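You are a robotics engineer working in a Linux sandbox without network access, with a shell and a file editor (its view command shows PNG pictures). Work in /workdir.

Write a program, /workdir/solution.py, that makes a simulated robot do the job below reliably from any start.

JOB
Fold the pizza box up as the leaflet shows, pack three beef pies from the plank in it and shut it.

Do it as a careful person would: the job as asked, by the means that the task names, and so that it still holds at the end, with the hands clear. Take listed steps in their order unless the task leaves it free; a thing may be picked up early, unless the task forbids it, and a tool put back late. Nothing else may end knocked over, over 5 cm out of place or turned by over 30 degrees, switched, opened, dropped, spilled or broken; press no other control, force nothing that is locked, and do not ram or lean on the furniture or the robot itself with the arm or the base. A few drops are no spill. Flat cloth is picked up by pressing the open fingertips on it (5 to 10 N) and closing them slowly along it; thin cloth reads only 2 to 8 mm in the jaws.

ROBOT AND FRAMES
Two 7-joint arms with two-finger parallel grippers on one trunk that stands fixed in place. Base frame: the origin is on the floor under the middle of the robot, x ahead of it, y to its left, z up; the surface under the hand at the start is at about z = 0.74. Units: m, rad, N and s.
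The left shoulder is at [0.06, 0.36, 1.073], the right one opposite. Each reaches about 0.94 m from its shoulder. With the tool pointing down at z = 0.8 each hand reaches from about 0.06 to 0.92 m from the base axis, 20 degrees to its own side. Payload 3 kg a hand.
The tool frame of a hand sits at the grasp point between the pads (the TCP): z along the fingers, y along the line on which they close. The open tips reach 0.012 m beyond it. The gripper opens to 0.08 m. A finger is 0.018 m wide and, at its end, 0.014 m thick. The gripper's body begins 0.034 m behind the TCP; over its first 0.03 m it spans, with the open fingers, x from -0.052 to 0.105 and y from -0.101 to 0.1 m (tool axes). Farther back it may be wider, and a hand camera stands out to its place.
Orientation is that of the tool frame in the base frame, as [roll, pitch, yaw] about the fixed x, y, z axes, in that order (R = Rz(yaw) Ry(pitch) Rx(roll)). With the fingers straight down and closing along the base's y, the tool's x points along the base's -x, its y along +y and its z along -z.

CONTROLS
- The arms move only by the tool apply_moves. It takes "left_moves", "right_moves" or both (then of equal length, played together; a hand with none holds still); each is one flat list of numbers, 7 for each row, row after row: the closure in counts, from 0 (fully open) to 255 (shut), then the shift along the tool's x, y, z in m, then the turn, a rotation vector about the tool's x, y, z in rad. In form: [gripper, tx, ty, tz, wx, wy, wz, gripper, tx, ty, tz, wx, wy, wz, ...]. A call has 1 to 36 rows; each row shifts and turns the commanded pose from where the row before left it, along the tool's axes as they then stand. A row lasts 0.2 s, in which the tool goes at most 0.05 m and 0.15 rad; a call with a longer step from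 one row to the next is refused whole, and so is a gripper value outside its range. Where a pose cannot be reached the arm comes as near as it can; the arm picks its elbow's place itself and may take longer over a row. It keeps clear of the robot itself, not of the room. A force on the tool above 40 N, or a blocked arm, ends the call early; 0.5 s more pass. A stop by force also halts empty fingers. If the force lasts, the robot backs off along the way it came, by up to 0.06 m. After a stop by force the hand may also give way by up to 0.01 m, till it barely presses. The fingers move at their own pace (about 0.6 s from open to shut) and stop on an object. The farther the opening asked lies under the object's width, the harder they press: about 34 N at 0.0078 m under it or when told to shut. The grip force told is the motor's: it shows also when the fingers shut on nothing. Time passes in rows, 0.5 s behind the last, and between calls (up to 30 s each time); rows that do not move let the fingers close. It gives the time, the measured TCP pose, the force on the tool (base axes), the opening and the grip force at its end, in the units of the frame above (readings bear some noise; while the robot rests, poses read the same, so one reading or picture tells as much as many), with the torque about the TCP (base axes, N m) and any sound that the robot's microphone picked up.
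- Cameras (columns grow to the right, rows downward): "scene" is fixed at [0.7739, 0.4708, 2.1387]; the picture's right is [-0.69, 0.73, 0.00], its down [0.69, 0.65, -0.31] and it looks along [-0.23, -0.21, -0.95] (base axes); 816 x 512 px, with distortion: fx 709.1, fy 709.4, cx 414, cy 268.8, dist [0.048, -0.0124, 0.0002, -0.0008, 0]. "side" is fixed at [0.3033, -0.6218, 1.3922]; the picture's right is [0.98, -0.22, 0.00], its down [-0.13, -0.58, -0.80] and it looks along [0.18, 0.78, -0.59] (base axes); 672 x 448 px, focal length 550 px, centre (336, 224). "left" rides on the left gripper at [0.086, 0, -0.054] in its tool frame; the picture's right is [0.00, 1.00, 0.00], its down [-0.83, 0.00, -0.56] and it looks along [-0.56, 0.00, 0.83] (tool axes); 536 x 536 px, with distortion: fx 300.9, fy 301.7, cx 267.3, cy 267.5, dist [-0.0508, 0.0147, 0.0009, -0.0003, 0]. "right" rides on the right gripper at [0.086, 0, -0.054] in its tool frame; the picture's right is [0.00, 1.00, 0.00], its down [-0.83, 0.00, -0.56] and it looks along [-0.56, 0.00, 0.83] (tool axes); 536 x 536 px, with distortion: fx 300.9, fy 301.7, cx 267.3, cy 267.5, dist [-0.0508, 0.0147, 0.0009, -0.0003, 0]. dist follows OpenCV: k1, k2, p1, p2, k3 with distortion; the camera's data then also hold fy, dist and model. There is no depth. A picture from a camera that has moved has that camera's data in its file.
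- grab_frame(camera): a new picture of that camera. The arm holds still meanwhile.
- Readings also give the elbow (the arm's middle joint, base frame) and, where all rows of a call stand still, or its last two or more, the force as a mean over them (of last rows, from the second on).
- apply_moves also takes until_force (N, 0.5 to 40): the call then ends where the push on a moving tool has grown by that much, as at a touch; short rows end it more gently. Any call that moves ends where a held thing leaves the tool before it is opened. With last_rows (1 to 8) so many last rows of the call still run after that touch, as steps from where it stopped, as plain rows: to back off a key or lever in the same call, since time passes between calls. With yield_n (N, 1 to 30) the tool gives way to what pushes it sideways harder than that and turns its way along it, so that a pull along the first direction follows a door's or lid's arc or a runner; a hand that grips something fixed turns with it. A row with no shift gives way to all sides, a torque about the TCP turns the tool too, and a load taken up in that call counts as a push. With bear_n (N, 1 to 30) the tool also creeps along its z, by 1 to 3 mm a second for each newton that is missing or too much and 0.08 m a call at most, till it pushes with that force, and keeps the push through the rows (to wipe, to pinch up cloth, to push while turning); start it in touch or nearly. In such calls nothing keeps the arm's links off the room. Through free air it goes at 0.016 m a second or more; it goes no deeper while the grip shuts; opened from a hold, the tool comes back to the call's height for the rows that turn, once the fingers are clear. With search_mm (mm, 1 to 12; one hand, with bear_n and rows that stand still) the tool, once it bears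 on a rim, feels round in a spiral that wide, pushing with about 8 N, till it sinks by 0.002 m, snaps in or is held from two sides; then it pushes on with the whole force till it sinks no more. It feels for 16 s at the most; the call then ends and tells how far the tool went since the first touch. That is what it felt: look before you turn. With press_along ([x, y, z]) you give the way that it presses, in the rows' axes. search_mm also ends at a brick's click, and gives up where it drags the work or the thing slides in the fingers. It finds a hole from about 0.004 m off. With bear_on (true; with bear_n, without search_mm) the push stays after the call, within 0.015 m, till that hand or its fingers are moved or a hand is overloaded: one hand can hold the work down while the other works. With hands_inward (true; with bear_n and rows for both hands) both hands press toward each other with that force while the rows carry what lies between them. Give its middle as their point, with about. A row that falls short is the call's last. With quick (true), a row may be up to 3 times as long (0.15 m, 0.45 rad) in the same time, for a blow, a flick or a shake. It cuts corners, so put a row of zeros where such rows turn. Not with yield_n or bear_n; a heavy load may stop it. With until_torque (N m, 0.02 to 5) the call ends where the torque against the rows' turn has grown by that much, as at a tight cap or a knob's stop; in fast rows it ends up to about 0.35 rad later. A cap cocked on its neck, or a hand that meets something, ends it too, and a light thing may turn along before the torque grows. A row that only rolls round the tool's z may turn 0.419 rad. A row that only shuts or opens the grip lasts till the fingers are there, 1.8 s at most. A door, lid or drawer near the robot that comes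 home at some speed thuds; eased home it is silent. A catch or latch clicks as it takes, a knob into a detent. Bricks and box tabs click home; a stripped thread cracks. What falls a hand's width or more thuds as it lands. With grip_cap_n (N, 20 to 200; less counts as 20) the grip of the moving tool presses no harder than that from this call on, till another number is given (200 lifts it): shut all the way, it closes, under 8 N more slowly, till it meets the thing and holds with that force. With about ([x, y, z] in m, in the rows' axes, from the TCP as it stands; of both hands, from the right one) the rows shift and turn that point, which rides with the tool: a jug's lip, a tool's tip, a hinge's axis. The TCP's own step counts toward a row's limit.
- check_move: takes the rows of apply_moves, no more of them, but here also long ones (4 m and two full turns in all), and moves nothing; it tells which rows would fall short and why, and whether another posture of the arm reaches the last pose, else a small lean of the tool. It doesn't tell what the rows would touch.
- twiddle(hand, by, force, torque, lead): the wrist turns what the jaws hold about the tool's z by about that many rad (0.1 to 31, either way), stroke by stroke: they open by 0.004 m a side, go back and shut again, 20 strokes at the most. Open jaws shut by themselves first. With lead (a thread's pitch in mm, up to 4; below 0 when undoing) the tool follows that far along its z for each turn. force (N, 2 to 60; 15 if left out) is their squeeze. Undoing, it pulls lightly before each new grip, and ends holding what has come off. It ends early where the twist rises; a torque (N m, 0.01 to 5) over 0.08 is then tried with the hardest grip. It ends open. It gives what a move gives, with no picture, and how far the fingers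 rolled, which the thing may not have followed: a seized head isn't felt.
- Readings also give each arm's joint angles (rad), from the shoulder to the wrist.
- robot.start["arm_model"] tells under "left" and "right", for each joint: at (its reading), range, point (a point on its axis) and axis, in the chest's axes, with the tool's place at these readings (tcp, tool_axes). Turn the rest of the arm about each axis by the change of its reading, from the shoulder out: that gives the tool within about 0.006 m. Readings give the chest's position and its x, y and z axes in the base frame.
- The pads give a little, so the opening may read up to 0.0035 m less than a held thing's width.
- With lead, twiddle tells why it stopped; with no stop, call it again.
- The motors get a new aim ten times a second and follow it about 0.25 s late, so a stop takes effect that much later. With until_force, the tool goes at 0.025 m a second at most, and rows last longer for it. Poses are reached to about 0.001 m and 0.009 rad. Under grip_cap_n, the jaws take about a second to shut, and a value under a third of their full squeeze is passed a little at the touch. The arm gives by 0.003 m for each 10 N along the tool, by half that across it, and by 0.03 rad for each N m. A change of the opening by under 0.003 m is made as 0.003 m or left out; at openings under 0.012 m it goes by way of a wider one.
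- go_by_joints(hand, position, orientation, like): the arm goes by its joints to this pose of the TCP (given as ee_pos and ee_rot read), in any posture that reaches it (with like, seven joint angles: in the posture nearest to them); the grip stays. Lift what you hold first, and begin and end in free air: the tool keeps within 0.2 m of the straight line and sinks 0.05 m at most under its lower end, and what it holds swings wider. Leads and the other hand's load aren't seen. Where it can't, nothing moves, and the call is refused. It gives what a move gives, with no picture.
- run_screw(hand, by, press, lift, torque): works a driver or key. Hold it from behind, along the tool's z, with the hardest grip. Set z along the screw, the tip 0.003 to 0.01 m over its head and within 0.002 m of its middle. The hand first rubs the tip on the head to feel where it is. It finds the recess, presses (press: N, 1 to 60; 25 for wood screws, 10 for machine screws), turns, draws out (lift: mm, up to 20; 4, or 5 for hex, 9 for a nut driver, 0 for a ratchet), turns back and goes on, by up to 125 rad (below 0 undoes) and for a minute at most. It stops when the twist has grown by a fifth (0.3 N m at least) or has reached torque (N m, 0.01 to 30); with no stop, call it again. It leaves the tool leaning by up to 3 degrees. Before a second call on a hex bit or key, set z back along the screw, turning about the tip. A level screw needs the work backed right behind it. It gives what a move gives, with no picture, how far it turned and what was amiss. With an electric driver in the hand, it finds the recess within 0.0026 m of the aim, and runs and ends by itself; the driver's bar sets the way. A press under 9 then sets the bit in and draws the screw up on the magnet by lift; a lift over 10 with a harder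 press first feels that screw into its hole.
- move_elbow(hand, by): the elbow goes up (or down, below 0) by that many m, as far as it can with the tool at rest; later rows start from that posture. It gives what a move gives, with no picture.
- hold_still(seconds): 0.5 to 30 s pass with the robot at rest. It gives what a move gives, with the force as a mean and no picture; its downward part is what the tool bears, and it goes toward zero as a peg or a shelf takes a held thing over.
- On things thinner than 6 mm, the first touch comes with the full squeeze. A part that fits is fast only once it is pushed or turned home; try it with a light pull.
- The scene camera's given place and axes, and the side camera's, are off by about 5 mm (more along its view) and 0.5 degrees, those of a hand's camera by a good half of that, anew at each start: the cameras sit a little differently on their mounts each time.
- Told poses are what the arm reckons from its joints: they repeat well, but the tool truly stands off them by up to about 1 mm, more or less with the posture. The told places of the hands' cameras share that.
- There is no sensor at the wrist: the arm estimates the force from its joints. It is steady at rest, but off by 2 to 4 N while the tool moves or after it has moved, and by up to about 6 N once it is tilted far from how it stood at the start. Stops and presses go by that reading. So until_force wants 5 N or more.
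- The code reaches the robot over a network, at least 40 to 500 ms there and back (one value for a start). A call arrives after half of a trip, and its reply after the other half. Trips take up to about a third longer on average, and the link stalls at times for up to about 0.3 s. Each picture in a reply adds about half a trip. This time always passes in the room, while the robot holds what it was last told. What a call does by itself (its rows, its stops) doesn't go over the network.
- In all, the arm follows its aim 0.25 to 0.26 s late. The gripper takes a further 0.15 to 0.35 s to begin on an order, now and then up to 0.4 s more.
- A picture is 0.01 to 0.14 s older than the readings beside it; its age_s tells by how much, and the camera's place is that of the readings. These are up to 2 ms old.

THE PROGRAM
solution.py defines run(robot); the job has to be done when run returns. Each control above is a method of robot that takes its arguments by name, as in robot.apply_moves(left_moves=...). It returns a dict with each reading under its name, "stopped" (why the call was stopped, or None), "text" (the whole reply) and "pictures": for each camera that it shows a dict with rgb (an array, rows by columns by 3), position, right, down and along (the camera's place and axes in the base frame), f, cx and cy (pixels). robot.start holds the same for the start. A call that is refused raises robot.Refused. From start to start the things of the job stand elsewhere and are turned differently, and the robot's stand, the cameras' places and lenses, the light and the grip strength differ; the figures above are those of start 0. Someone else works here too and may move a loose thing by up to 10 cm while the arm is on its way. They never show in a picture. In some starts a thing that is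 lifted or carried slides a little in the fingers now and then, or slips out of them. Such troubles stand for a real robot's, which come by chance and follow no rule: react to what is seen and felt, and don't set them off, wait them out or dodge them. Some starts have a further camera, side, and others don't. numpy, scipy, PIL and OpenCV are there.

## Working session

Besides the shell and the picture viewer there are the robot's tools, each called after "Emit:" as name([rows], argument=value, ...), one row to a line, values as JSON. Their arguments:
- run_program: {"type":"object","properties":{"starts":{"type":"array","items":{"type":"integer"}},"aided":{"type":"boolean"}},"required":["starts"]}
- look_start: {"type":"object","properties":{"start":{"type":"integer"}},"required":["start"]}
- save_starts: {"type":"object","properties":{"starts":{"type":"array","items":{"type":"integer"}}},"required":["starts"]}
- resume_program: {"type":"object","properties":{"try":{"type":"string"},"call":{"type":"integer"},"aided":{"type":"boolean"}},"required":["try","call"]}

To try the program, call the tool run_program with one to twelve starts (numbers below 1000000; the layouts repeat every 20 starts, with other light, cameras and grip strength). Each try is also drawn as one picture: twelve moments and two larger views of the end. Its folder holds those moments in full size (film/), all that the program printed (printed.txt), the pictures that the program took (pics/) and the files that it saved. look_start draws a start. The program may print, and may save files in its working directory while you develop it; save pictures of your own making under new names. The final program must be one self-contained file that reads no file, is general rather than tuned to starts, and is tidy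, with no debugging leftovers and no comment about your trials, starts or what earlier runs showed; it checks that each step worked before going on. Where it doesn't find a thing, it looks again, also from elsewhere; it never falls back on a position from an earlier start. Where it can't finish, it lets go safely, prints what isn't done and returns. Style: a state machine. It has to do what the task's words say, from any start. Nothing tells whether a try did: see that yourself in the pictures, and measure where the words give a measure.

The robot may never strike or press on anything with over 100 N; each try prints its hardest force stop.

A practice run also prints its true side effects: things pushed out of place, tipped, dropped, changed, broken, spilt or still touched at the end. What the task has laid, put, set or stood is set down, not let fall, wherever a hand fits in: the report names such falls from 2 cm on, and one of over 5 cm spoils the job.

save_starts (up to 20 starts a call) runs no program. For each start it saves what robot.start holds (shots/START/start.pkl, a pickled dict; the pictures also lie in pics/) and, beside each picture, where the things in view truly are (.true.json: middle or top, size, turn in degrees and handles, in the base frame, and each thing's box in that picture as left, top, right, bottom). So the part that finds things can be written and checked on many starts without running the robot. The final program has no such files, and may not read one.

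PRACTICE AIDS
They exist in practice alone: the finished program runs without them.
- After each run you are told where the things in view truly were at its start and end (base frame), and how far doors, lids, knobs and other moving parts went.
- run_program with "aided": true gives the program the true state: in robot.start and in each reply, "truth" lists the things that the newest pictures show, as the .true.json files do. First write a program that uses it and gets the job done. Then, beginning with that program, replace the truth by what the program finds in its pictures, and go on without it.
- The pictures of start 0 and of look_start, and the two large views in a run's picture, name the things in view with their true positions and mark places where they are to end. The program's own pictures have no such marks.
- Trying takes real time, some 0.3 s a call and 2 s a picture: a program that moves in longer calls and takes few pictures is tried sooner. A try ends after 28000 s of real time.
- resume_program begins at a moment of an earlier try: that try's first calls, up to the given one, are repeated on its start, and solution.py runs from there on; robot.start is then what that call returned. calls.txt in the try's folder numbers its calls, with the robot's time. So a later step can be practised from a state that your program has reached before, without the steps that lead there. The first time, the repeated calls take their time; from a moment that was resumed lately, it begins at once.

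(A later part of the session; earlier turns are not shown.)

```bash
cd /workdir; wc -l src/*.py; cat src/a_head.py src/b_arms.py
```

```text
   79 src/a_head.py
  179 src/b_arms.py
  135 src/c_model.py
  142 src/d_eyes.py
  459 src/e_fold.py
  333 src/f_job.py
  106 src/x_truth.py
 1433 total
"""Fold a pizza box as its leaflet shows, pack three pies in it and shut it.

Lengths are in mm and angles in degrees. The box frame has its origin on the table under the middle of the
box's floor, u across the box (away from the robot), v toward the front wall and z up.
"""
import re
from functools import partial

import cv2
import numpy as np
from scipy.spatial.transform import Rotation

HANDS = ('left', 'right')
SHOULDER = {'left': (60.0, 360.0), 'right': (60.0, -360.0)}
TABLE_Z = 740.0
UP = np.array([0.0, 0.0, 1.0])
TIP = 12.0              # the fingertips reach this far beyond the TCP
FINGER_HALF = 9.0       # half the width of a finger
FINGER_THICK = 14.0

CARD = 3.0
SIDE_HINGE, SIDE_DEPTH = 91.5, 47.5
EAR_HINGE = 93.2
WALL_HINGE, WALL_HEIGHT = 96.5, 48.3
TOP_WIDTH, INNER_DEPTH = 6.7, 45.0
LID_LENGTH = 183.2
WING_HINGE, WING_DEPTH = 87.1, 38.0
FLAP_DEPTH = 37.5
FLAP_HINGE = WALL_HINGE + WALL_HEIGHT + LID_LENGTH
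PIE_RADIUS, PIE_HEIGHT, PLANK = 28.0, 28.0, 12.0
SIDE = {1: 'far', -1: 'near'}
END = {1: 'front', -1: 'back'}


def vec(*values):
    return np.array(values, float)


def sin(angle):
    return np.sin(np.radians(angle))


def cos(angle):
    return np.cos(np.radians(angle))


def turn(rotation_vector):
    """The matrix of a rotation vector given in degrees."""
    return Rotation.from_rotvec(np.radians(rotation_vector)).as_matrix()


def tool(yaw, lean=(0, 0)):
    """Fingers down. At yaw 0 the camera is on the robot's side; the wrist leans toward (u, v) by `lean`."""
    return turn((-lean[1], lean[0], 0)) @ turn((0, 0, yaw)) @ np.diag([-1.0, 1.0, -1.0])


class Trouble(Exception):
    """A step could not go on as planned."""


class OutOfReach(Trouble):
    """An arm came only near its aim."""


class Frame:
    """A place and heading on the table."""

    def __init__(self, x=0.0, y=0.0, heading=0.0):
        self.origin = vec(x, y, TABLE_Z)
        self.heading = heading
        self.axes = turn((0, 0, heading))

    def to_base(self, points):
        return np.asarray(points, float) @ self.axes.T + self.origin

    def from_base(self, points):
        return (np.asarray(points, float) - self.origin) @ self.axes


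class Arms:
    """Moves the hands through waypoints (place, orientation, opening) given in a frame on the table.

    A waypoint may leave out its last entries or hold None: these stay as they are.
    """

    def __init__(self, robot):
        self.robot = robot
        self.reply = robot.start
        self.frame = Frame()
        self.clicks = 0
        self.aim = {hand: self.measured(hand) for hand in HANDS}
        self.opening = {hand: min(80.0, self.width(hand)) for hand in HANDS}
        self.trail = {hand: [] for hand in HANDS}       # the poses passed since the hand was last in free air

    def measured(self, hand):
        return (1000 * vec(*self.reply[hand + '_ee_pos']),
                Rotation.from_euler('xyz', self.reply[hand + '_ee_rot']).as_matrix())

    def place(self, hand):
        return self.frame.from_base(self.measured(hand)[0])

    def aimed(self, hand):
        place, axes = self.aim[hand]
        return self.frame.from_base(place), self.frame.axes.T @ axes

    def yaw(self, hand):
        axes = self.aimed(hand)[1]
        return np.degrees(np.arctan2(-axes[0, 1], axes[1, 1]))

    def give(self, hand):
        """How far the hand is pushed off its aim."""
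        return self.place(hand) - self.aimed(hand)[0]

    def width(self, hand):
        return 1000 * self.reply[hand + '_grip_width']

    def grip_force(self, hand):
        return self.reply[hand + '_gripper_force']

    def _take(self, reply):
        self.reply = reply
        heard = [line for line in reply['text'].splitlines() if 'heard' in line]
        self.clicks += sum(line.count('click') for line in heard)

    def _filled(self, hand, way):
        (place, axes), opening, full = self.aim[hand], self.opening[hand], []
        for point in [way] if isinstance(way, tuple) else way:
            p, r, w = point + (None,) * (3 - len(point))
            place = place if p is None else self.frame.to_base(p)
            axes = axes if r is None else self.frame.axes @ r
            opening = opening if w is None else w
            full.append((place, axes, opening))
        return full

    def move(self, ways, step=40.0, swing=7.5):
        """Play the hands' ways together, in rows of at most `step` mm and `swing` degrees."""
        ways = {hand: self._filled(hand, way) for hand, way in ways.items()}
        poses = {hand: [self.aim[hand] + (self.opening[hand],)] for hand in ways}
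        for index in range(max(map(len, ways.values()))):
            legs = {}
            for hand, way in ways.items():
                (p0, r0, _), (p1, r1, opening) = poses[hand][-1], way[min(index, len(way) - 1)]
                legs[hand] = p0, r0, p1 - p0, Rotation.from_matrix(r0.T @ r1).as_rotvec(degrees=True), opening
            size = max(max(np.linalg.norm(leg[2]) / step, np.linalg.norm(leg[3]) / swing) for leg in legs.values())
            count = max(1, int(np.ceil(size - 1e-6)))
            for hand, (p0, r0, shift, spin, opening) in legs.items():
                poses[hand] += [(p0 + shift * k / count, r0 @ turn(spin * k / count), opening)
                                for k in range(1, count + 1)]
        for first in range(0, len(next(iter(poses.values()))) - 1, 36):
            self._play({hand: chain[first:first + 37] for hand, chain in poses.items()})

    def _play(self, chains):
        rows = {}
        for hand, chain in chains.items():
            rows[hand + '_moves'] = [
                float(value) for (p0, r0, _), (p1, r1, opening) in zip(chain, chain[1:])
                for value in (round(255 * (1 - opening / 80)), *(r0.T @ (p1 - p0) / 1000),
                              *Rotation.from_matrix(r0.T @ r1).as_rotvec())]
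        self._take(self.robot.apply_moves(**rows))
        why = self.reply['stopped'] or ('out of reach' if 'out of reach' in self.reply['text'] else None)
        for hand, chain in chains.items():
            self.aim[hand] = self.measured(hand) if why else chain[-1][:2]
            reached = np.argmin([np.linalg.norm(pose[0] - self.aim[hand][0]) for pose in chain]) if why else len(chain) - 1
            self.opening[hand] = chain[reached][2]
            self.trail[hand] += chain[:reached]
        if why and 'left the tool' not in why:
            raise Trouble(why) if self.reply['stopped'] else OutOfReach(why)
        if why and len(chain) > 2:      # a light touch sets this stop off too; the eyes tell what is held
            row = min(max(2, int(re.search(r'row (\d+)', why + ' row 2').group(1))), len(chain) - 1)
            self.move({hand: self._waypoints(chain[row:]) for hand, chain in chains.items()})

    def _waypoints(self, poses):
        return [(self.frame.from_base(place), self.frame.axes.T @ axes, opening) for place, axes, opening in poses]

    def fly(self, ways, **pace):
        """Move through free air, and reckon on from where the hands arrive."""
        try:
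            self.move(ways, **pace)
        finally:
            for hand in ways:
                self.trail[hand] = []
        for hand in ways:
            place, axes = self.measured(hand)
            astray = Rotation.from_matrix(axes.T @ self.aim[hand][1]).magnitude() > 0.015
            self.aim[hand] = place, axes if astray else self.aim[hand][1]

    def trust_heights(self):
        for hand, (place, axes) in self.aim.items():
            self.aim[hand] = vec(*place[:2], self.measured(hand)[0][2]), axes

    def back_out(self, distance=15):
        """Retrace the last bit of the hands' ways, to take the load off."""
        ways = {}
        for hand, trail in self.trail.items():
            far = [i for i, pose in enumerate(trail) if np.linalg.norm(pose[0] - self.aim[hand][0]) > distance]
            way = trail[far[-1] if far else 0:][::-1]
            if way:
                ways[hand] = self._waypoints(way)
        if ways:
            self.fly(ways)

    def grip(self, hand, opening):
        self.move({hand: [(None, None, opening)] * 4})

    def wait(self, seconds):
        self._take(self.robot.hold_still(seconds=seconds))

    def elbow_aside(self, hand):
        reach = self.measured(hand)[0][:2] - SHOULDER[hand]
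        elbow = 1000 * vec(*self.reply[hand + '_elbow'][:2]) - SHOULDER[hand]
        return abs(reach[0] * elbow[1] - reach[1] * elbow[0]) / np.linalg.norm(reach)

    def lift_elbows(self, limit=40):
        """Bring back elbows that have swung aside, where they could meet the room."""
        for hand in HANDS:
            if self.elbow_aside(hand) > limit:
                self._take(self.robot.move_elbow(hand=hand, by=0.3))
                self.aim[hand] = self.measured(hand)

    def untwist(self, hand):
        """High in free air, take out of the arm the twist that builds up as it moves and would swing the elbow."""
        if abs(self.reply[hand + '_joint angles'][2]) < 0.3 or self.place(hand)[2] < 180:
            return
        place = self.measured(hand)[0]
        mirror, reach = (-1 if hand == 'left' else 1), place[:2] - SHOULDER[hand]
        bearing, yaw = np.arctan2(reach[1], reach[0]), np.radians(self.yaw(hand) + self.frame.heading)
        try:
            self._take(self.robot.go_by_joints(
                hand=hand, position=list(place / 1000), orientation=self.reply[hand + '_ee_rot'],
                like=[mirror * bearing, 0, 0, 2.3, 0, 0.9, mirror * (bearing - yaw)]))
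        except self.robot.Refused:
            return
        self.aim[hand] = self.measured(hand)

    def press(self, hand, u, v, axes, opening, depth, hover=110):
        """Set the fingertips on flat card and aim `depth` below it."""
        corners = [(x, y, TIP) for x in (-FINGER_HALF, FINGER_HALF)
                   for y in (-opening / 2 - FINGER_THICK, opening / 2 + FINGER_THICK)]
        touch = CARD - min((axes @ corner)[2] for corner in corners)
        self.fly({hand: [(vec(u, v, hover), axes, opening), (vec(u, v, touch + 8),), (vec(u, v, touch + 3),)]})
        self.move({hand: (vec(u, v, touch - depth),)}, step=2.5)
        if abs(self.give(hand)[2] - depth) > 3.5:
            raise Trouble('the fingertips did not come down on flat card')

    def feel_table(self, poses):
        """Touch the table at waypoints that are reckoned to lie on it; tells how much higher each hand finds it."""
        self.fly({hand: [(place + height * UP, *rest) for height in (70, 8, 3, 3)] for hand, (place, *rest) in poses.items()})
        self.move({hand: [(pose[0] - 2.5 * UP,)] * 2 for hand, pose in poses.items()}, step=1)
        level = {hand: self.give(hand)[2] - 2.5 for hand in poses}
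        if max(level.values()) > 1.8:
            raise Trouble('a finger did not come down on the bare table')
        return {hand: height if height > -1.6 else 0.0 for hand, height in level.items()}     # else beyond its edge

    def rise(self, hand, height=110):
        place, _ = self.aimed(hand)
        self.fly({hand: [(place + 6 * UP,), (place + 14 * UP,), (vec(*place[:2], max(height, place[2] + 14)),)]})
```

```bash
cd /workdir; cat src/e_fold.py
```

```text
class Crease:
    """A crease that lies on the table, with a flap of the given depth beyond it."""

    def __init__(self, hinge, outward, depth):
        self.hinge, self.outward, self.depth = vec(*hinge, 0), vec(*outward, 0), depth

    def tool(self, yaw, lean_out=0):
        return tool(yaw, lean_out * self.outward[:2])

    def finger(self, out, height, axes):
        """The waypoint that puts the fingers' lower edge, on the side that faces the crease, at this spot."""
        edge = vec(-FINGER_HALF * np.sign((axes.T @ self.outward)[0]), 0, TIP)
        return self.hinge + out * self.outward + height * UP - axes @ edge, axes

    def push_spot(self, angle, lead, below_rim=11):
        """Where that edge pushes the flap when it stands at `angle`; `lead` is how far it aims into the card."""
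        s, c, half = sin(angle), cos(angle), CARD / 2
        if angle < 90:
            drop = np.interp(angle, (20, 60), (8, below_rim))
            return self.depth * c + half * s - lead, max(2.0, half + self.depth * s - half * c - drop)
        reach = self.depth - below_rim
        return reach * c + (half - lead) * s, half + reach * s - (half - lead) * c


def lid_point(back, lid, along, off=0.0):
    """The point `along` the lid from its hinge and `off` its middle plane, inward, at these two crease angles."""
    def way(angle):
        return vec(0, -cos(angle), sin(angle))
    return vec(0, -WALL_HINGE, CARD / 2) + WALL_HEIGHT * way(back) + along * way(back + lid) + off * way(back + lid + 90)


def inner_wall_point(front, top, inner, along):
    """(v, z) of a point on the inner wall's outer face."""
    def way(angle):
        return vec(cos(angle), sin(angle))
    heading = front + top + inner
    return (vec(WALL_HINGE, CARD / 2) + WALL_HEIGHT * way(front) + TOP_WIDTH * way(front + top)
            + along * way(heading) + CARD / 2 * way(heading - 90))


class Folder:
    """The hand movements that fold the card. Creases spring back by about half, so most are bent too far."""

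    SKIM = 0.8      # height of a fingertip that is to catch the edge of flat card

    def __init__(self, arms):
        self.arms = arms

    def slide(self, goal):
        """Cage two opposite corners of the flat card between the fingertips and slide it to `goal`."""
        arms, here = self.arms, self.arms.frame
        side, yaw = (1, 53) if here.heading > -12 else (-1, 127)
        corner = Crease((-70.5 * side, -FLAP_HINGE - FLAP_DEPTH), (-0.6 * side, -0.8), 0)

        def cage(clear, height, frame=here):
            poses = {'left': (vec(side * (97.5 + 0.7 * clear), 166.5 + 0.7 * clear, TIP + height), tool(0), 0),
                     'right': corner.finger(clear - 13, height, corner.tool(yaw, -14)) + (36,)}
            return {hand: (here.from_base(frame.to_base(place)), here.axes.T @ frame.axes @ axes, opening)
                    for hand, (place, axes, opening) in poses.items()}

        def through(*poses):
            return {hand: [pose[hand] for pose in poses] for hand in HANDS}

        arms.fly(through(cage(10, 100), cage(10, 9), cage(10, 4), cage(10, 4)))
        arms.move(through(cage(10, 0.5), cage(10, 0.5)), step=1)
        if max(arms.give(hand)[2] for hand in HANDS) > 1.8:
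            raise Trouble('a finger came down on the card')
        arms.move(through(cage(10, 1.6), cage(4, 1.6), cage(0, 1.6)))
        travel = max(np.linalg.norm(cage(0, 0, goal)[hand][0] - cage(0, 0)[hand][0]) for hand in HANDS)
        try:
            for share in np.r_[np.arange(12, travel, 36) / travel, 1]:
                arms.trust_heights()
                frame = Frame(*(here.origin + share * (goal.origin - here.origin))[:2],
                              here.heading + share * (goal.heading - here.heading))
                arms.move(cage(0, 1.6, frame), step=6)
        finally:
            free = {hand: arms.aimed(hand)[0] + cage(10, 0.5, frame)[hand][0] - cage(0, 0, frame)[hand][0] for hand in HANDS}
            arms.fly({hand: [(place,), (place,), (place + 8 * UP,), (place + 50 * UP,)] for hand, place in free.items()})
        arms.frame = goal

    def buckle(self, creases, squeeze, top):
        """Squeeze the flat card between both hands and lift its edges, so that both flaps start to fold."""
        arms = self.arms
        depth = next(iter(creases.values())).depth

        def finger(hand, out, height):      # leaning in puts the working edge lowest; later it would only crowd the wrists
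            return creases[hand].finger(out, height, creases[hand].tool(0, np.interp(height, (6, 20), (-3, 0))))

        def through(spots):
            return {hand: [finger(hand, out, height + level[hand]) for out, height in spots(hand)] for hand in creases}

        def up_when_pushed(hand):
            return creases[hand].outward[0]

        level = arms.feel_table({hand: finger(hand, depth + 5, 0) + (40,) for hand in creases})
        arms.move(through(lambda hand: [(depth + 5, self.SKIM + 0.4)] * 2 + [
            (depth - inward, self.SKIM + rise - up_when_pushed(hand) * offset)
            for inward, rise, offset in ((-1, 0, 0), (1, 0, 0), (3, 0.2, 0.5), (4, 1.5, 1), (5, 3, 1))]))
        give = {hand: arms.give(hand) for hand in creases}
        out = {hand: give[hand] @ crease.outward for hand, crease in creases.items()}
        mean_out = np.mean(list(out.values()))
        if not 2.5 < mean_out < 9.5:
            raise Trouble('the fingers did not meet both edges of the card')

        def arc(hand):
            for angle, share in ((5, .75), (7, .9), (10, 1), (10, 1), (13, 1), (13, 1), (17, 1), (21, .95),
                                 (21, .95), (26, .85), (33, .75), (top, .65)):
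                scale = share * squeeze / mean_out
                radius = depth - 5 + out[hand] * (1 - scale)
                yield radius * cos(angle), self.SKIM + radius * sin(angle) - scale * give[hand][2]
            yield from ((depth * cos(top), depth * sin(top)), (depth * cos(25) + 3, depth * sin(25)), (depth + 8, 12))

        arms.move(through(arc))

    def lift_edge(self, hand, crease, yaw, top, bite=6.0):
        """Start a fold with one hand: press the finger against the card's edge and lift it by friction."""
        arms, depth, axes = self.arms, crease.depth, crease.tool(yaw, -4)

        def through(spots):
            return {hand: [crease.finger(out, height + level[hand], axes) for out, height in spots]}

        level = arms.feel_table({hand: crease.finger(depth + 5, 0, axes) + (20,)})
        arms.move(through([(depth + 5, self.SKIM + 0.4)] * 2 + [
            (depth - inward, self.SKIM + rise) for inward, rise in ((-1, 0), (1, 0), (3, 0), (bite - 1, .5), (bite, 2.5))]))
        radius = depth - bite
        arms.move(through([(radius * cos(a), self.SKIM + radius * sin(a)) for a in np.linspace(7, top, 9)]
                          + [(depth * cos(top), depth * sin(top)),
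                             (depth * cos(top - 15) + 3, depth * sin(top - 15)), (depth + 7, 13)]))

    @staticmethod
    def bend_way(crease, start, top, lead, axes_at, count=None):
        angles = np.linspace(start, top, count or int((top - start) / 8) + 2)
        return [crease.finger(*crease.push_spot(a, np.interp(a, (start, start + 14), (min(1, lead), lead))), axes_at(a))
                for a in angles]

    @staticmethod
    def release_way(crease, top, axes_at):
        rest = 0.6 * top - 4
        angles = np.arange(top, rest - 25, -15)
        way = [crease.finger(*crease.push_spot(a, -3), axes_at(a)) for a in angles]
        return way + [(way[-1][0] + 6 * crease.outward,)]

    def fold_sides(self, angle):
        """Bend both side walls far over at once; pushing at the same height, the hands back each other."""
        arms, top, sign = self.arms, 136, {'left': 1, 'right': -1}
        creases = {hand: Crease((s * SIDE_HINGE, 0), (s, 0), SIDE_DEPTH) for hand, s in sign.items()}
        stands = {hand: min(75, angle[SIDE[s] + ' side']) for hand, s in sign.items()}
        self.line_up(sign, 0)
        if min(stands.values()) < 10:
            self.buckle(creases, 11.7, 40)
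            stands = {hand: max(a, 14) for hand, a in stands.items()}

        def axes_at(hand, a):
            return creases[hand].tool(0, np.interp(a, (80, 125), (0, 25 if hand == 'left' else 16)))

        arms.fly({hand: crease.finger(SIDE_DEPTH + 7, crease.push_spot(stands[hand], 0)[1], tool(0)) + (40,)
                  for hand, crease in creases.items()})
        self.bend_pair(creases, stands, top, 3, axes_at)
        arms.wait(7)
        arms.fly({hand: self.release_way(crease, top, partial(axes_at, hand)) for hand, crease in creases.items()})
        self.fall_out()

    def bend_pair(self, creases, stands, top, lead, axes_at):
        """Bend two facing flaps to `top` at one pace, and make sure on the way that each finger has its flap."""
        arms, midway = self.arms, np.clip(max(stands.values()) + 10, 55, top - 3)
        arms.move({hand: self.bend_way(crease, stands[hand], midway, lead, partial(axes_at, hand), 7)
                   for hand, crease in creases.items()})
        if sum(arms.give(hand) @ crease.outward for hand, crease in creases.items()) < 1.5:
            raise Trouble('a flap has not come up')
        arms.move({hand: [crease.finger(*crease.push_spot(a, lead), axes_at(hand, a))
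                          for a in np.linspace(midway, top, int((top - midway) / 6) + 2)[1:]]
                   for hand, crease in creases.items()})

    def line_up(self, sign, v, height=120):
        """Bring one hand behind the other, each over its side of the card."""
        self.arms.fly({hand: [(vec(side * out, v + shift * (1 if hand == 'left' else -1), z), tool(0))
                              for out, shift, z in ((90, 130, height + 40), (140, 70, height + 20), (150, 20, height))]
                       for hand, side in sign.items()})

    def in_line(self):
        left, right = (self.arms.aimed(hand)[0] for hand in HANDS)
        return abs(left[1] - right[1]) < 160 < abs(left[0] - right[0])

    def fall_out(self, height=110):
        """Draw the hands back from the card, lift them and bring them side by side again."""
        places = {hand: self.arms.aimed(hand)[0] for hand in HANDS}
        ways = {}
        for hand, (u, v, z) in places.items():
            u = 152 * np.sign(2 * u - sum(place[0] for place in places.values()))
            aside, top = (1 if hand == 'left' else -1), max(height, z + 15)
            ways[hand] = [(vec(u, v, z + 15), tool(0)), (vec(u, v, top),), (vec(u * 0.92, v + 70 * aside, top + 20),),
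                          (vec(u * 0.5, min(v + 130 * aside, 150), top + 30),)]
        self.arms.fly(ways)
        self.arms.lift_elbows()

    def fold_ears(self, end, sides):
        """Sweep the ears at one end inward, far over, while the other hand holds the card down at the other end.

        The finger rises with the ear, which hangs on a leaning wall; held low, the ear would snag on the floor.
        """
        arms, top = self.arms, 160
        hand, holder = ('left', 'right') if end > 0 else ('right', 'left')
        arms.fly({hand: (vec(0, end * 190, 140), tool(0), 0), holder: (vec(0, -end * 175, 140), tool(end * 90), 80)})
        arms.press(holder, 0, -end * 175, tool(end * 90), 80, 9)
        for side in sides:
            axes = tool(0, (6 * side, 0))
            hinge = vec(side * 93, end * EAR_HINGE, 16) - axes @ (0, 0, TIP)

            def spot(angle, clear=0):
                along = vec(-side * sin(angle), end * cos(angle), 0)
                normal = vec(side * cos(angle), end * sin(angle), 0)
                radius = np.interp(angle, (0, 20, 45, 70, 90, 115, 150), (56, 58, 54, 48, 46, 46, 44))
                beside = CARD / 2 + 9 * abs(normal[0]) + 16 * abs(normal[1]) + clear
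                return hinge + radius * along + beside * normal + 8 * sin(angle) * UP

            arms.fly({hand: [(vec(*spot(0, 16)[:2], 90), axes), (spot(0, 16),)]})
            arms.move({hand: [(spot(a),) for a in np.linspace(0, top, 16)]})
            arms.wait(4)
            arms.fly({hand: [(spot(a),) for a in np.linspace(top, 70, 6)] + [(vec(*spot(70)[:2], 90),)]})
        arms.fly({hand: (vec(0, end * 190, 120), tool(0))})
        arms.rise(holder)

    def raise_front(self, angle):
        """Curl the front panels up, from their free edge inward."""
        arms = self.arms
        arms.fly({'left': (vec(0, 210, 140), tool(-90), 20), 'right': (vec(0, -90, 140), tool(0), 20)})
        arms.press('right', 0, -72, tool(0, (8, 0)), 20, 9)
        wall = Crease((0, WALL_HINGE), (0, 1), 86)
        inner = Crease((0, WALL_HINGE + WALL_HEIGHT + TOP_WIDTH), (0, 1), INNER_DEPTH)
        axes, start = wall.tool(-90, -4), angle['front'] + angle['top'] + angle['inner']
        if start < 9:
            self.lift_edge('left', Crease((0, 147), (0, 1), 49), -90, 50, bite=5.5)

        def spot(angle):
            return wall.finger(wall.depth * cos(angle), CARD / 2 + wall.depth * sin(angle) - 13, axes)

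        arms.fly({'left': [wall.finger(106, 15, axes), wall.finger(102.5, 2.5, axes)]})
        arms.move({'left': self.bend_way(inner, np.clip(start, 12, 30), 55, 3, lambda a: axes)
                   + [spot(a) for a in np.arange(34, 101, 6)]})
        arms.wait(3)
        arms.fly({'left': [spot(a) for a in np.arange(90, 40, -12)] + [(vec(0, 190, 120),)]})
        arms.rise('right')

    def roll_front(self, angle):
        """Roll the inner wall over the front ears, and end with the fingers astride the double wall.

        A fingertip runs over the narrow top strip, for both its creases have to bend alike. The right hand
        bears on the back ears meanwhile: that holds the box and sets the side walls upright.
        """
        arms = self.arms

        def on_ears(height, opening):
            return vec(0, -EAR_HINGE, height + TIP), tool(90), opening

        def leading(v, height):
            return vec(0, v + FINGER_THICK + 11.5, height + TIP), tool(0), 23

        def trailing(v, height, lean, opening):
            axes = tool(0, (0, lean))
            return vec(0, v, height) - axes @ (0, opening / 2, TIP), axes, opening

        arms.fly({'left': (vec(0, 215, 140), tool(0), 23), 'right': on_ears(125, 80)})
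        arms.fly({'right': [on_ears(100, 80), on_ears(54, 80)]})
        arms.move({'right': [on_ears(*spot) for spot in ((47, 80), (44, 74), (41, 68), (38, 62), (34, 62), (31, 62))
                             for _ in range(3)]})
        if arms.give('right')[2] < 4:
            raise Trouble('the holding hand did not come down on the back ears')
        now = vec(angle['front'], angle['top'], angle['inner'])
        if now[1] + now[2] < 72:
            way = [inner_wall_point(*(now + k * vec(90 - now[0], 12, 12)), 12) for k in np.linspace(0, 1, 6)]
            arms.fly({'left': [leading(way[0][0] + 30, 110), leading(way[0][0] + 22, way[0][1] - 3)]})
            arms.move({'left': [leading(*spot) for spot in way]}, step=6)
            arms.move({'left': [leading(*spot) for spot in ((80, 59), (76, 56), (72, 52), (65, 51), (70, 51), (70, 51))]}, step=2)
            arms.move({'left': [leading(*spot) for spot in ((70, 42), (68, 36), (66, 30), (62, 20), (61, 9))]}, step=3)
        else:       # rolled before and sprung back: the outer finger sets the wall upright, the inner one presses it in
            clear = WALL_HINGE + WALL_HEIGHT * cos(now[0]) + 12
            arms.fly({'left': [trailing(clear, 100, 27, 64), trailing(clear, 33, 27, 64)]})
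            arms.move({'left': [trailing(*spot) for spot in (
                (98, 37, 27, 64), (98, 37, 27, 52), (98, 37, 27, 42), (98, 37, 27, 34), (98, 37, 27, 32), (98, 35, 18, 30),
                (98, 32, 9, 28), (98, 28, 0, 26), (98, 20, 0, 24), (98, 9, 0, 23))]}, step=4, swing=3)
        arms.rise('right')

    def straddle_front(self):
        self.arms.fly({'left': [(vec(0, EAR_HINGE, 120), tool(0), 60), (vec(0, EAR_HINGE - 5, 30),)]})

    def seat_tabs(self, count):
        """Bear on the double wall with the palm and close the fingers on it, until so many tabs have clicked home.

        The pinch has to stay light: a hard one pushes the tabs past their slots and takes up the palm's force.
        """
        arms, goal = self.arms, self.arms.clicks + count

        def astride(height, opening, lean=0):
            axes = tool(0, (0, lean))
            return vec(0, EAR_HINGE, height) - axes @ (0, 0, TIP), axes, opening

        for squeeze in (10, 10, 8):
            if arms.clicks < goal:      # the tabs drag on the floor; rocking the hand lifts the inner wall past it
                arms.move({'left': [astride(13, 22, -5)] * 2 + [astride(13, 14, -5)] * 5
                           + [astride(13, 14, lean) for lean in (-2, 1, 4, 4, 2, 0, 0)]})
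                arms.move({'left': [astride(0, 14)] * 2 + [astride(0, squeeze)] * 8}, step=4)
            if arms.clicks < goal:
                arms.move({'left': [astride(-4, squeeze)] * 6})
        arms.move({'left': [astride(14, opening) for opening in (14, 14, 30, 30, 70, 70, 70)]})
        arms.fly({'left': (vec(0, EAR_HINGE, 120),)})

    def drag_tray(self, goal):
        """Take the tray by its double wall and slide it to `goal`."""
        arms = self.arms
        arms.fly({'left': [(vec(0, EAR_HINGE, 120), tool(0), 34), (vec(0, EAR_HINGE, 70),)]})
        arms.move({'left': (vec(0, EAR_HINGE, 36),)}, step=8)
        arms.grip('left', 4)
        if not 6 < arms.width('left') < 13:
            raise Trouble('the front wall is not between the fingers')
        arms.frame = goal
        try:
            arms.move({'left': (vec(0, EAR_HINGE, 36), tool(0))}, step=8, swing=1.5)
        finally:
            arms.grip('left', 34)
        arms.rise('left', 120)

    def hold_lid(self):
        self.arms.fly({'left': (vec(0, -120, 150), tool(-90), 80), 'right': (vec(0, -380, 140), tool(90), 20)})
        self.arms.press('left', 0, -180, tool(-90, (0, 6)), 80, 9)

    def start_wings(self):
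        sign, v = {'left': -1, 'right': 1}, -245
        self.line_up(sign, v)
        self.buckle({hand: Crease((s * WING_HINGE, v), (s, 0), WING_DEPTH) for hand, s in sign.items()}, 13.7, 45)
        self.fall_out()

    def fold_wings(self, stands):
        """Fold the wings just upright: their spring against the side walls is what keeps the lid shut."""
        arms, top, axes = self.arms, 90, tool(90, (0, -6))
        self.hold_lid()
        for side, start in stands.items():
            crease = Crease((side * WING_HINGE, -292), (side, 0), WING_DEPTH)

            def pad(out, height):       # one finger's pad pushes; the other finger stays clear over the lid
                return crease.hinge + (out - 40) * crease.outward + max(height, 6) * UP - axes @ (0, 0, TIP), axes, 80

            height = crease.push_spot(start, 0)[1]
            arms.fly({'right': [pad(WING_DEPTH + 8, 60), pad(WING_DEPTH + 8, height)]})
            arms.move({'right': [pad(*crease.push_spot(a, 3)) for a in np.linspace(start + 5, top, 14)]})
            arms.fly({'right': [pad(*crease.push_spot(a, -3)) for a in np.linspace(top, 35, 5)] + [pad(WING_DEPTH + 8, 60)]})
        arms.rise('right', 120)
        arms.rise('left', 140)

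    def fold_flap(self, start):
        """Bend the flap right over, so that it rests a little past upright and slips in behind the front wall."""
        arms, top = self.arms, 168
        crease = Crease((0, -FLAP_HINGE), (0, -1), FLAP_DEPTH)
        self.hold_lid()
        if start < 10:
            self.lift_edge('right', crease, 90, 48)
            start = 16
        axes = crease.tool(90, 6)
        out, height = crease.push_spot(start, 1)
        arms.fly({'right': [crease.finger(FLAP_DEPTH + 6, height + 1, axes), crease.finger(out + 3, height, axes)]})
        arms.move({'right': self.bend_way(crease, start, top, 3, lambda a: axes)})
        arms.wait(6)
        arms.fly({'right': self.release_way(crease, top, lambda a: axes)})
        arms.rise('right', 120)
        arms.rise('left', 140)

    def hold_tray(self):
        """Bear on the tray near its front, with the wrist well clear of where the lid will swing."""
        axes = tool(-90, (0, 11))
        self.arms.fly({'left': [(vec(0, 46, 150), tool(-90), 80), (vec(0, 46, 90), axes)]})
        self.arms.lift_elbows(15)
        self.arms.press('left', 0, 46, axes, 80, 6, hover=80)

    def start_lid(self, flap):
        """Take the lid by its flap and lift it until it no longer falls back flat."""
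        arms, top = self.arms, 52

        def pinch(angle, flex=0.0):
            heading = angle + min(flap, 100) - flex
            return lid_point(angle, 0, LID_LENGTH) + 24 * vec(0, -cos(heading), sin(heading)), tool(0, (0, heading - 90))

        arms.fly({'right': (vec(0, -322, 120), tool(0), 36)})
        self.hold_tray()
        arms.fly({'right': [(pinch(0)[0] + (0, 5, 45), pinch(0)[1]), pinch(0)]})
        arms.grip('right', 0)
        if not 1 < arms.width('right') < 6:
            raise Trouble('the flap is not between the fingers')
        arms.move({'right': [pinch(a, min(a / 2, 8)) for a in np.linspace(3, top, 13)]})
        arms.wait(3)
        arms.move({'right': [pinch(a, 8 * (a - 24) / (top - 24)) for a in np.linspace(top, 24, 6)]})
        arms.grip('right', 36)
        place, axes = arms.aimed('right')
        arms.fly({'right': [(place - 45 * axes[:, 2],), (vec(0, -320, 190), tool(0))]})
        arms.rise('left', 140)

    def raise_lid(self, start):
        """Push the lid up from behind until the back wall stands."""
        arms, lean, top = self.arms, 20, 92
        axes = tool(90, (0, -lean))

        def behind(angle, clear=0.0):
            inset = np.interp(angle, (10, 45), (11, 22))
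            on_face = angle < 90 - lean
            bend = np.interp(angle, (20, 40), (0, 8)) + max(0, angle - 90)
            touch = lid_point(min(angle, 90), bend, LID_LENGTH - (0 if on_face else inset), -CARD / 2)
            return touch - (0, clear, 0) - axes @ (-FINGER_HALF, 0, TIP - (inset if on_face else 0)), axes, 0

        first = behind(start - 1, 14)[0]
        arms.fly({'right': (vec(0, first[1] - 30, first[2] + 110), axes, 0)})
        self.hold_tray()
        arms.fly({'right': [(first + (0, -20, 0),), (first,)]})
        arms.move({'right': [behind(a) for a in np.linspace(start, top, 20)]})
        arms.wait(6)
        arms.fly({'right': [behind(a, 4) for a in np.linspace(top, 40, 7)]})
        arms.fly({'right': [(arms.aimed('right')[0] + (0, -50, 20),), (vec(0, -340, 270), tool(30))]})
        arms.rise('left', 140)

    def shut_lid(self, angle):
        """Hold both wings in with one corner of a fingertip each, and swing the lid down between the side walls.

        The tray is drawn forward all the way: its drag on the table is what sets the back wall upright.
        """
        arms, along, off, end = self.arms, 150, 24, 166
        sign = {'left': -1, 'right': 1}
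        back, start = angle['back'], angle['back'] + angle['lid']
        wings = {hand: min(85, angle[SIDE[s] + ' wing']) for hand, s in sign.items()}
        held = {hand: 83 - 0.4 * min(25, wing - min(wings.values())) for hand, wing in wings.items()}
        first = min(start, 80)      # lower down, a wing may lie outside its wall

        def beside(hand, out, slope, wing=90, above=0.0):
            side, axes = sign[hand], tool(15 * sign[hand], (14 * sign[hand], 0))
            corner = axes @ (side * FINGER_HALF, FINGER_THICK, TIP)
            wall = np.interp(slope, (40, 80, 100, 115, 125), (34, 66, 78, 86, 90))
            wall = back if slope == start else max(wall, min(back, slope))
            drag = np.interp(slope, (max(60, first), 130, end), (0, 42, 50)) * (slope != start)
            point = lid_point(wall, slope - wall, along, off - WING_DEPTH * (1 - sin(wing)))
            return point + (side * out, drag, above) - corner, axes, 0

        def rim(wing):
            return WING_HINGE + CARD / 2 + WING_DEPTH * cos(wing)

        self.line_up(sign, beside('left', 0, start)[0][1], 240)
        arms.fly({hand: [beside(hand, 138, start, above=60), beside(hand, rim(wing) + 8, start, wing)]
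                  for hand, wing in wings.items()})
        arms.move({hand: [beside(hand, rim(w) - 3 - 3 * k / 8, start, w) for k, w in enumerate(np.linspace(wing, 90, 9))]
                   + [beside(hand, held[hand], start)] for hand, wing in wings.items()})
        if sum(arms.give(hand)[0] * side for hand, side in sign.items()) < 1.5:
            raise Trouble('the fingers do not hold both wings')
        arms.move({hand: [beside(hand, held[hand], s) for s in np.linspace(first, end, 37)[1:]] for hand in HANDS}, step=20)
        arms.move({hand: [beside(hand, out, end) for out in (86, 90, 96, 104, 115)] for hand in HANDS})
        self.fall_out(130)

    def press_lid(self):
        arms = self.arms
        arms.fly({'left': [(vec(0, 60, 170), tool(0), 40), (vec(0, 60, 115),)]})
        arms.move({'left': (vec(0, 60, 59.5),)}, step=4)
        arms.wait(4)
        arms.rise('left', 150)
```

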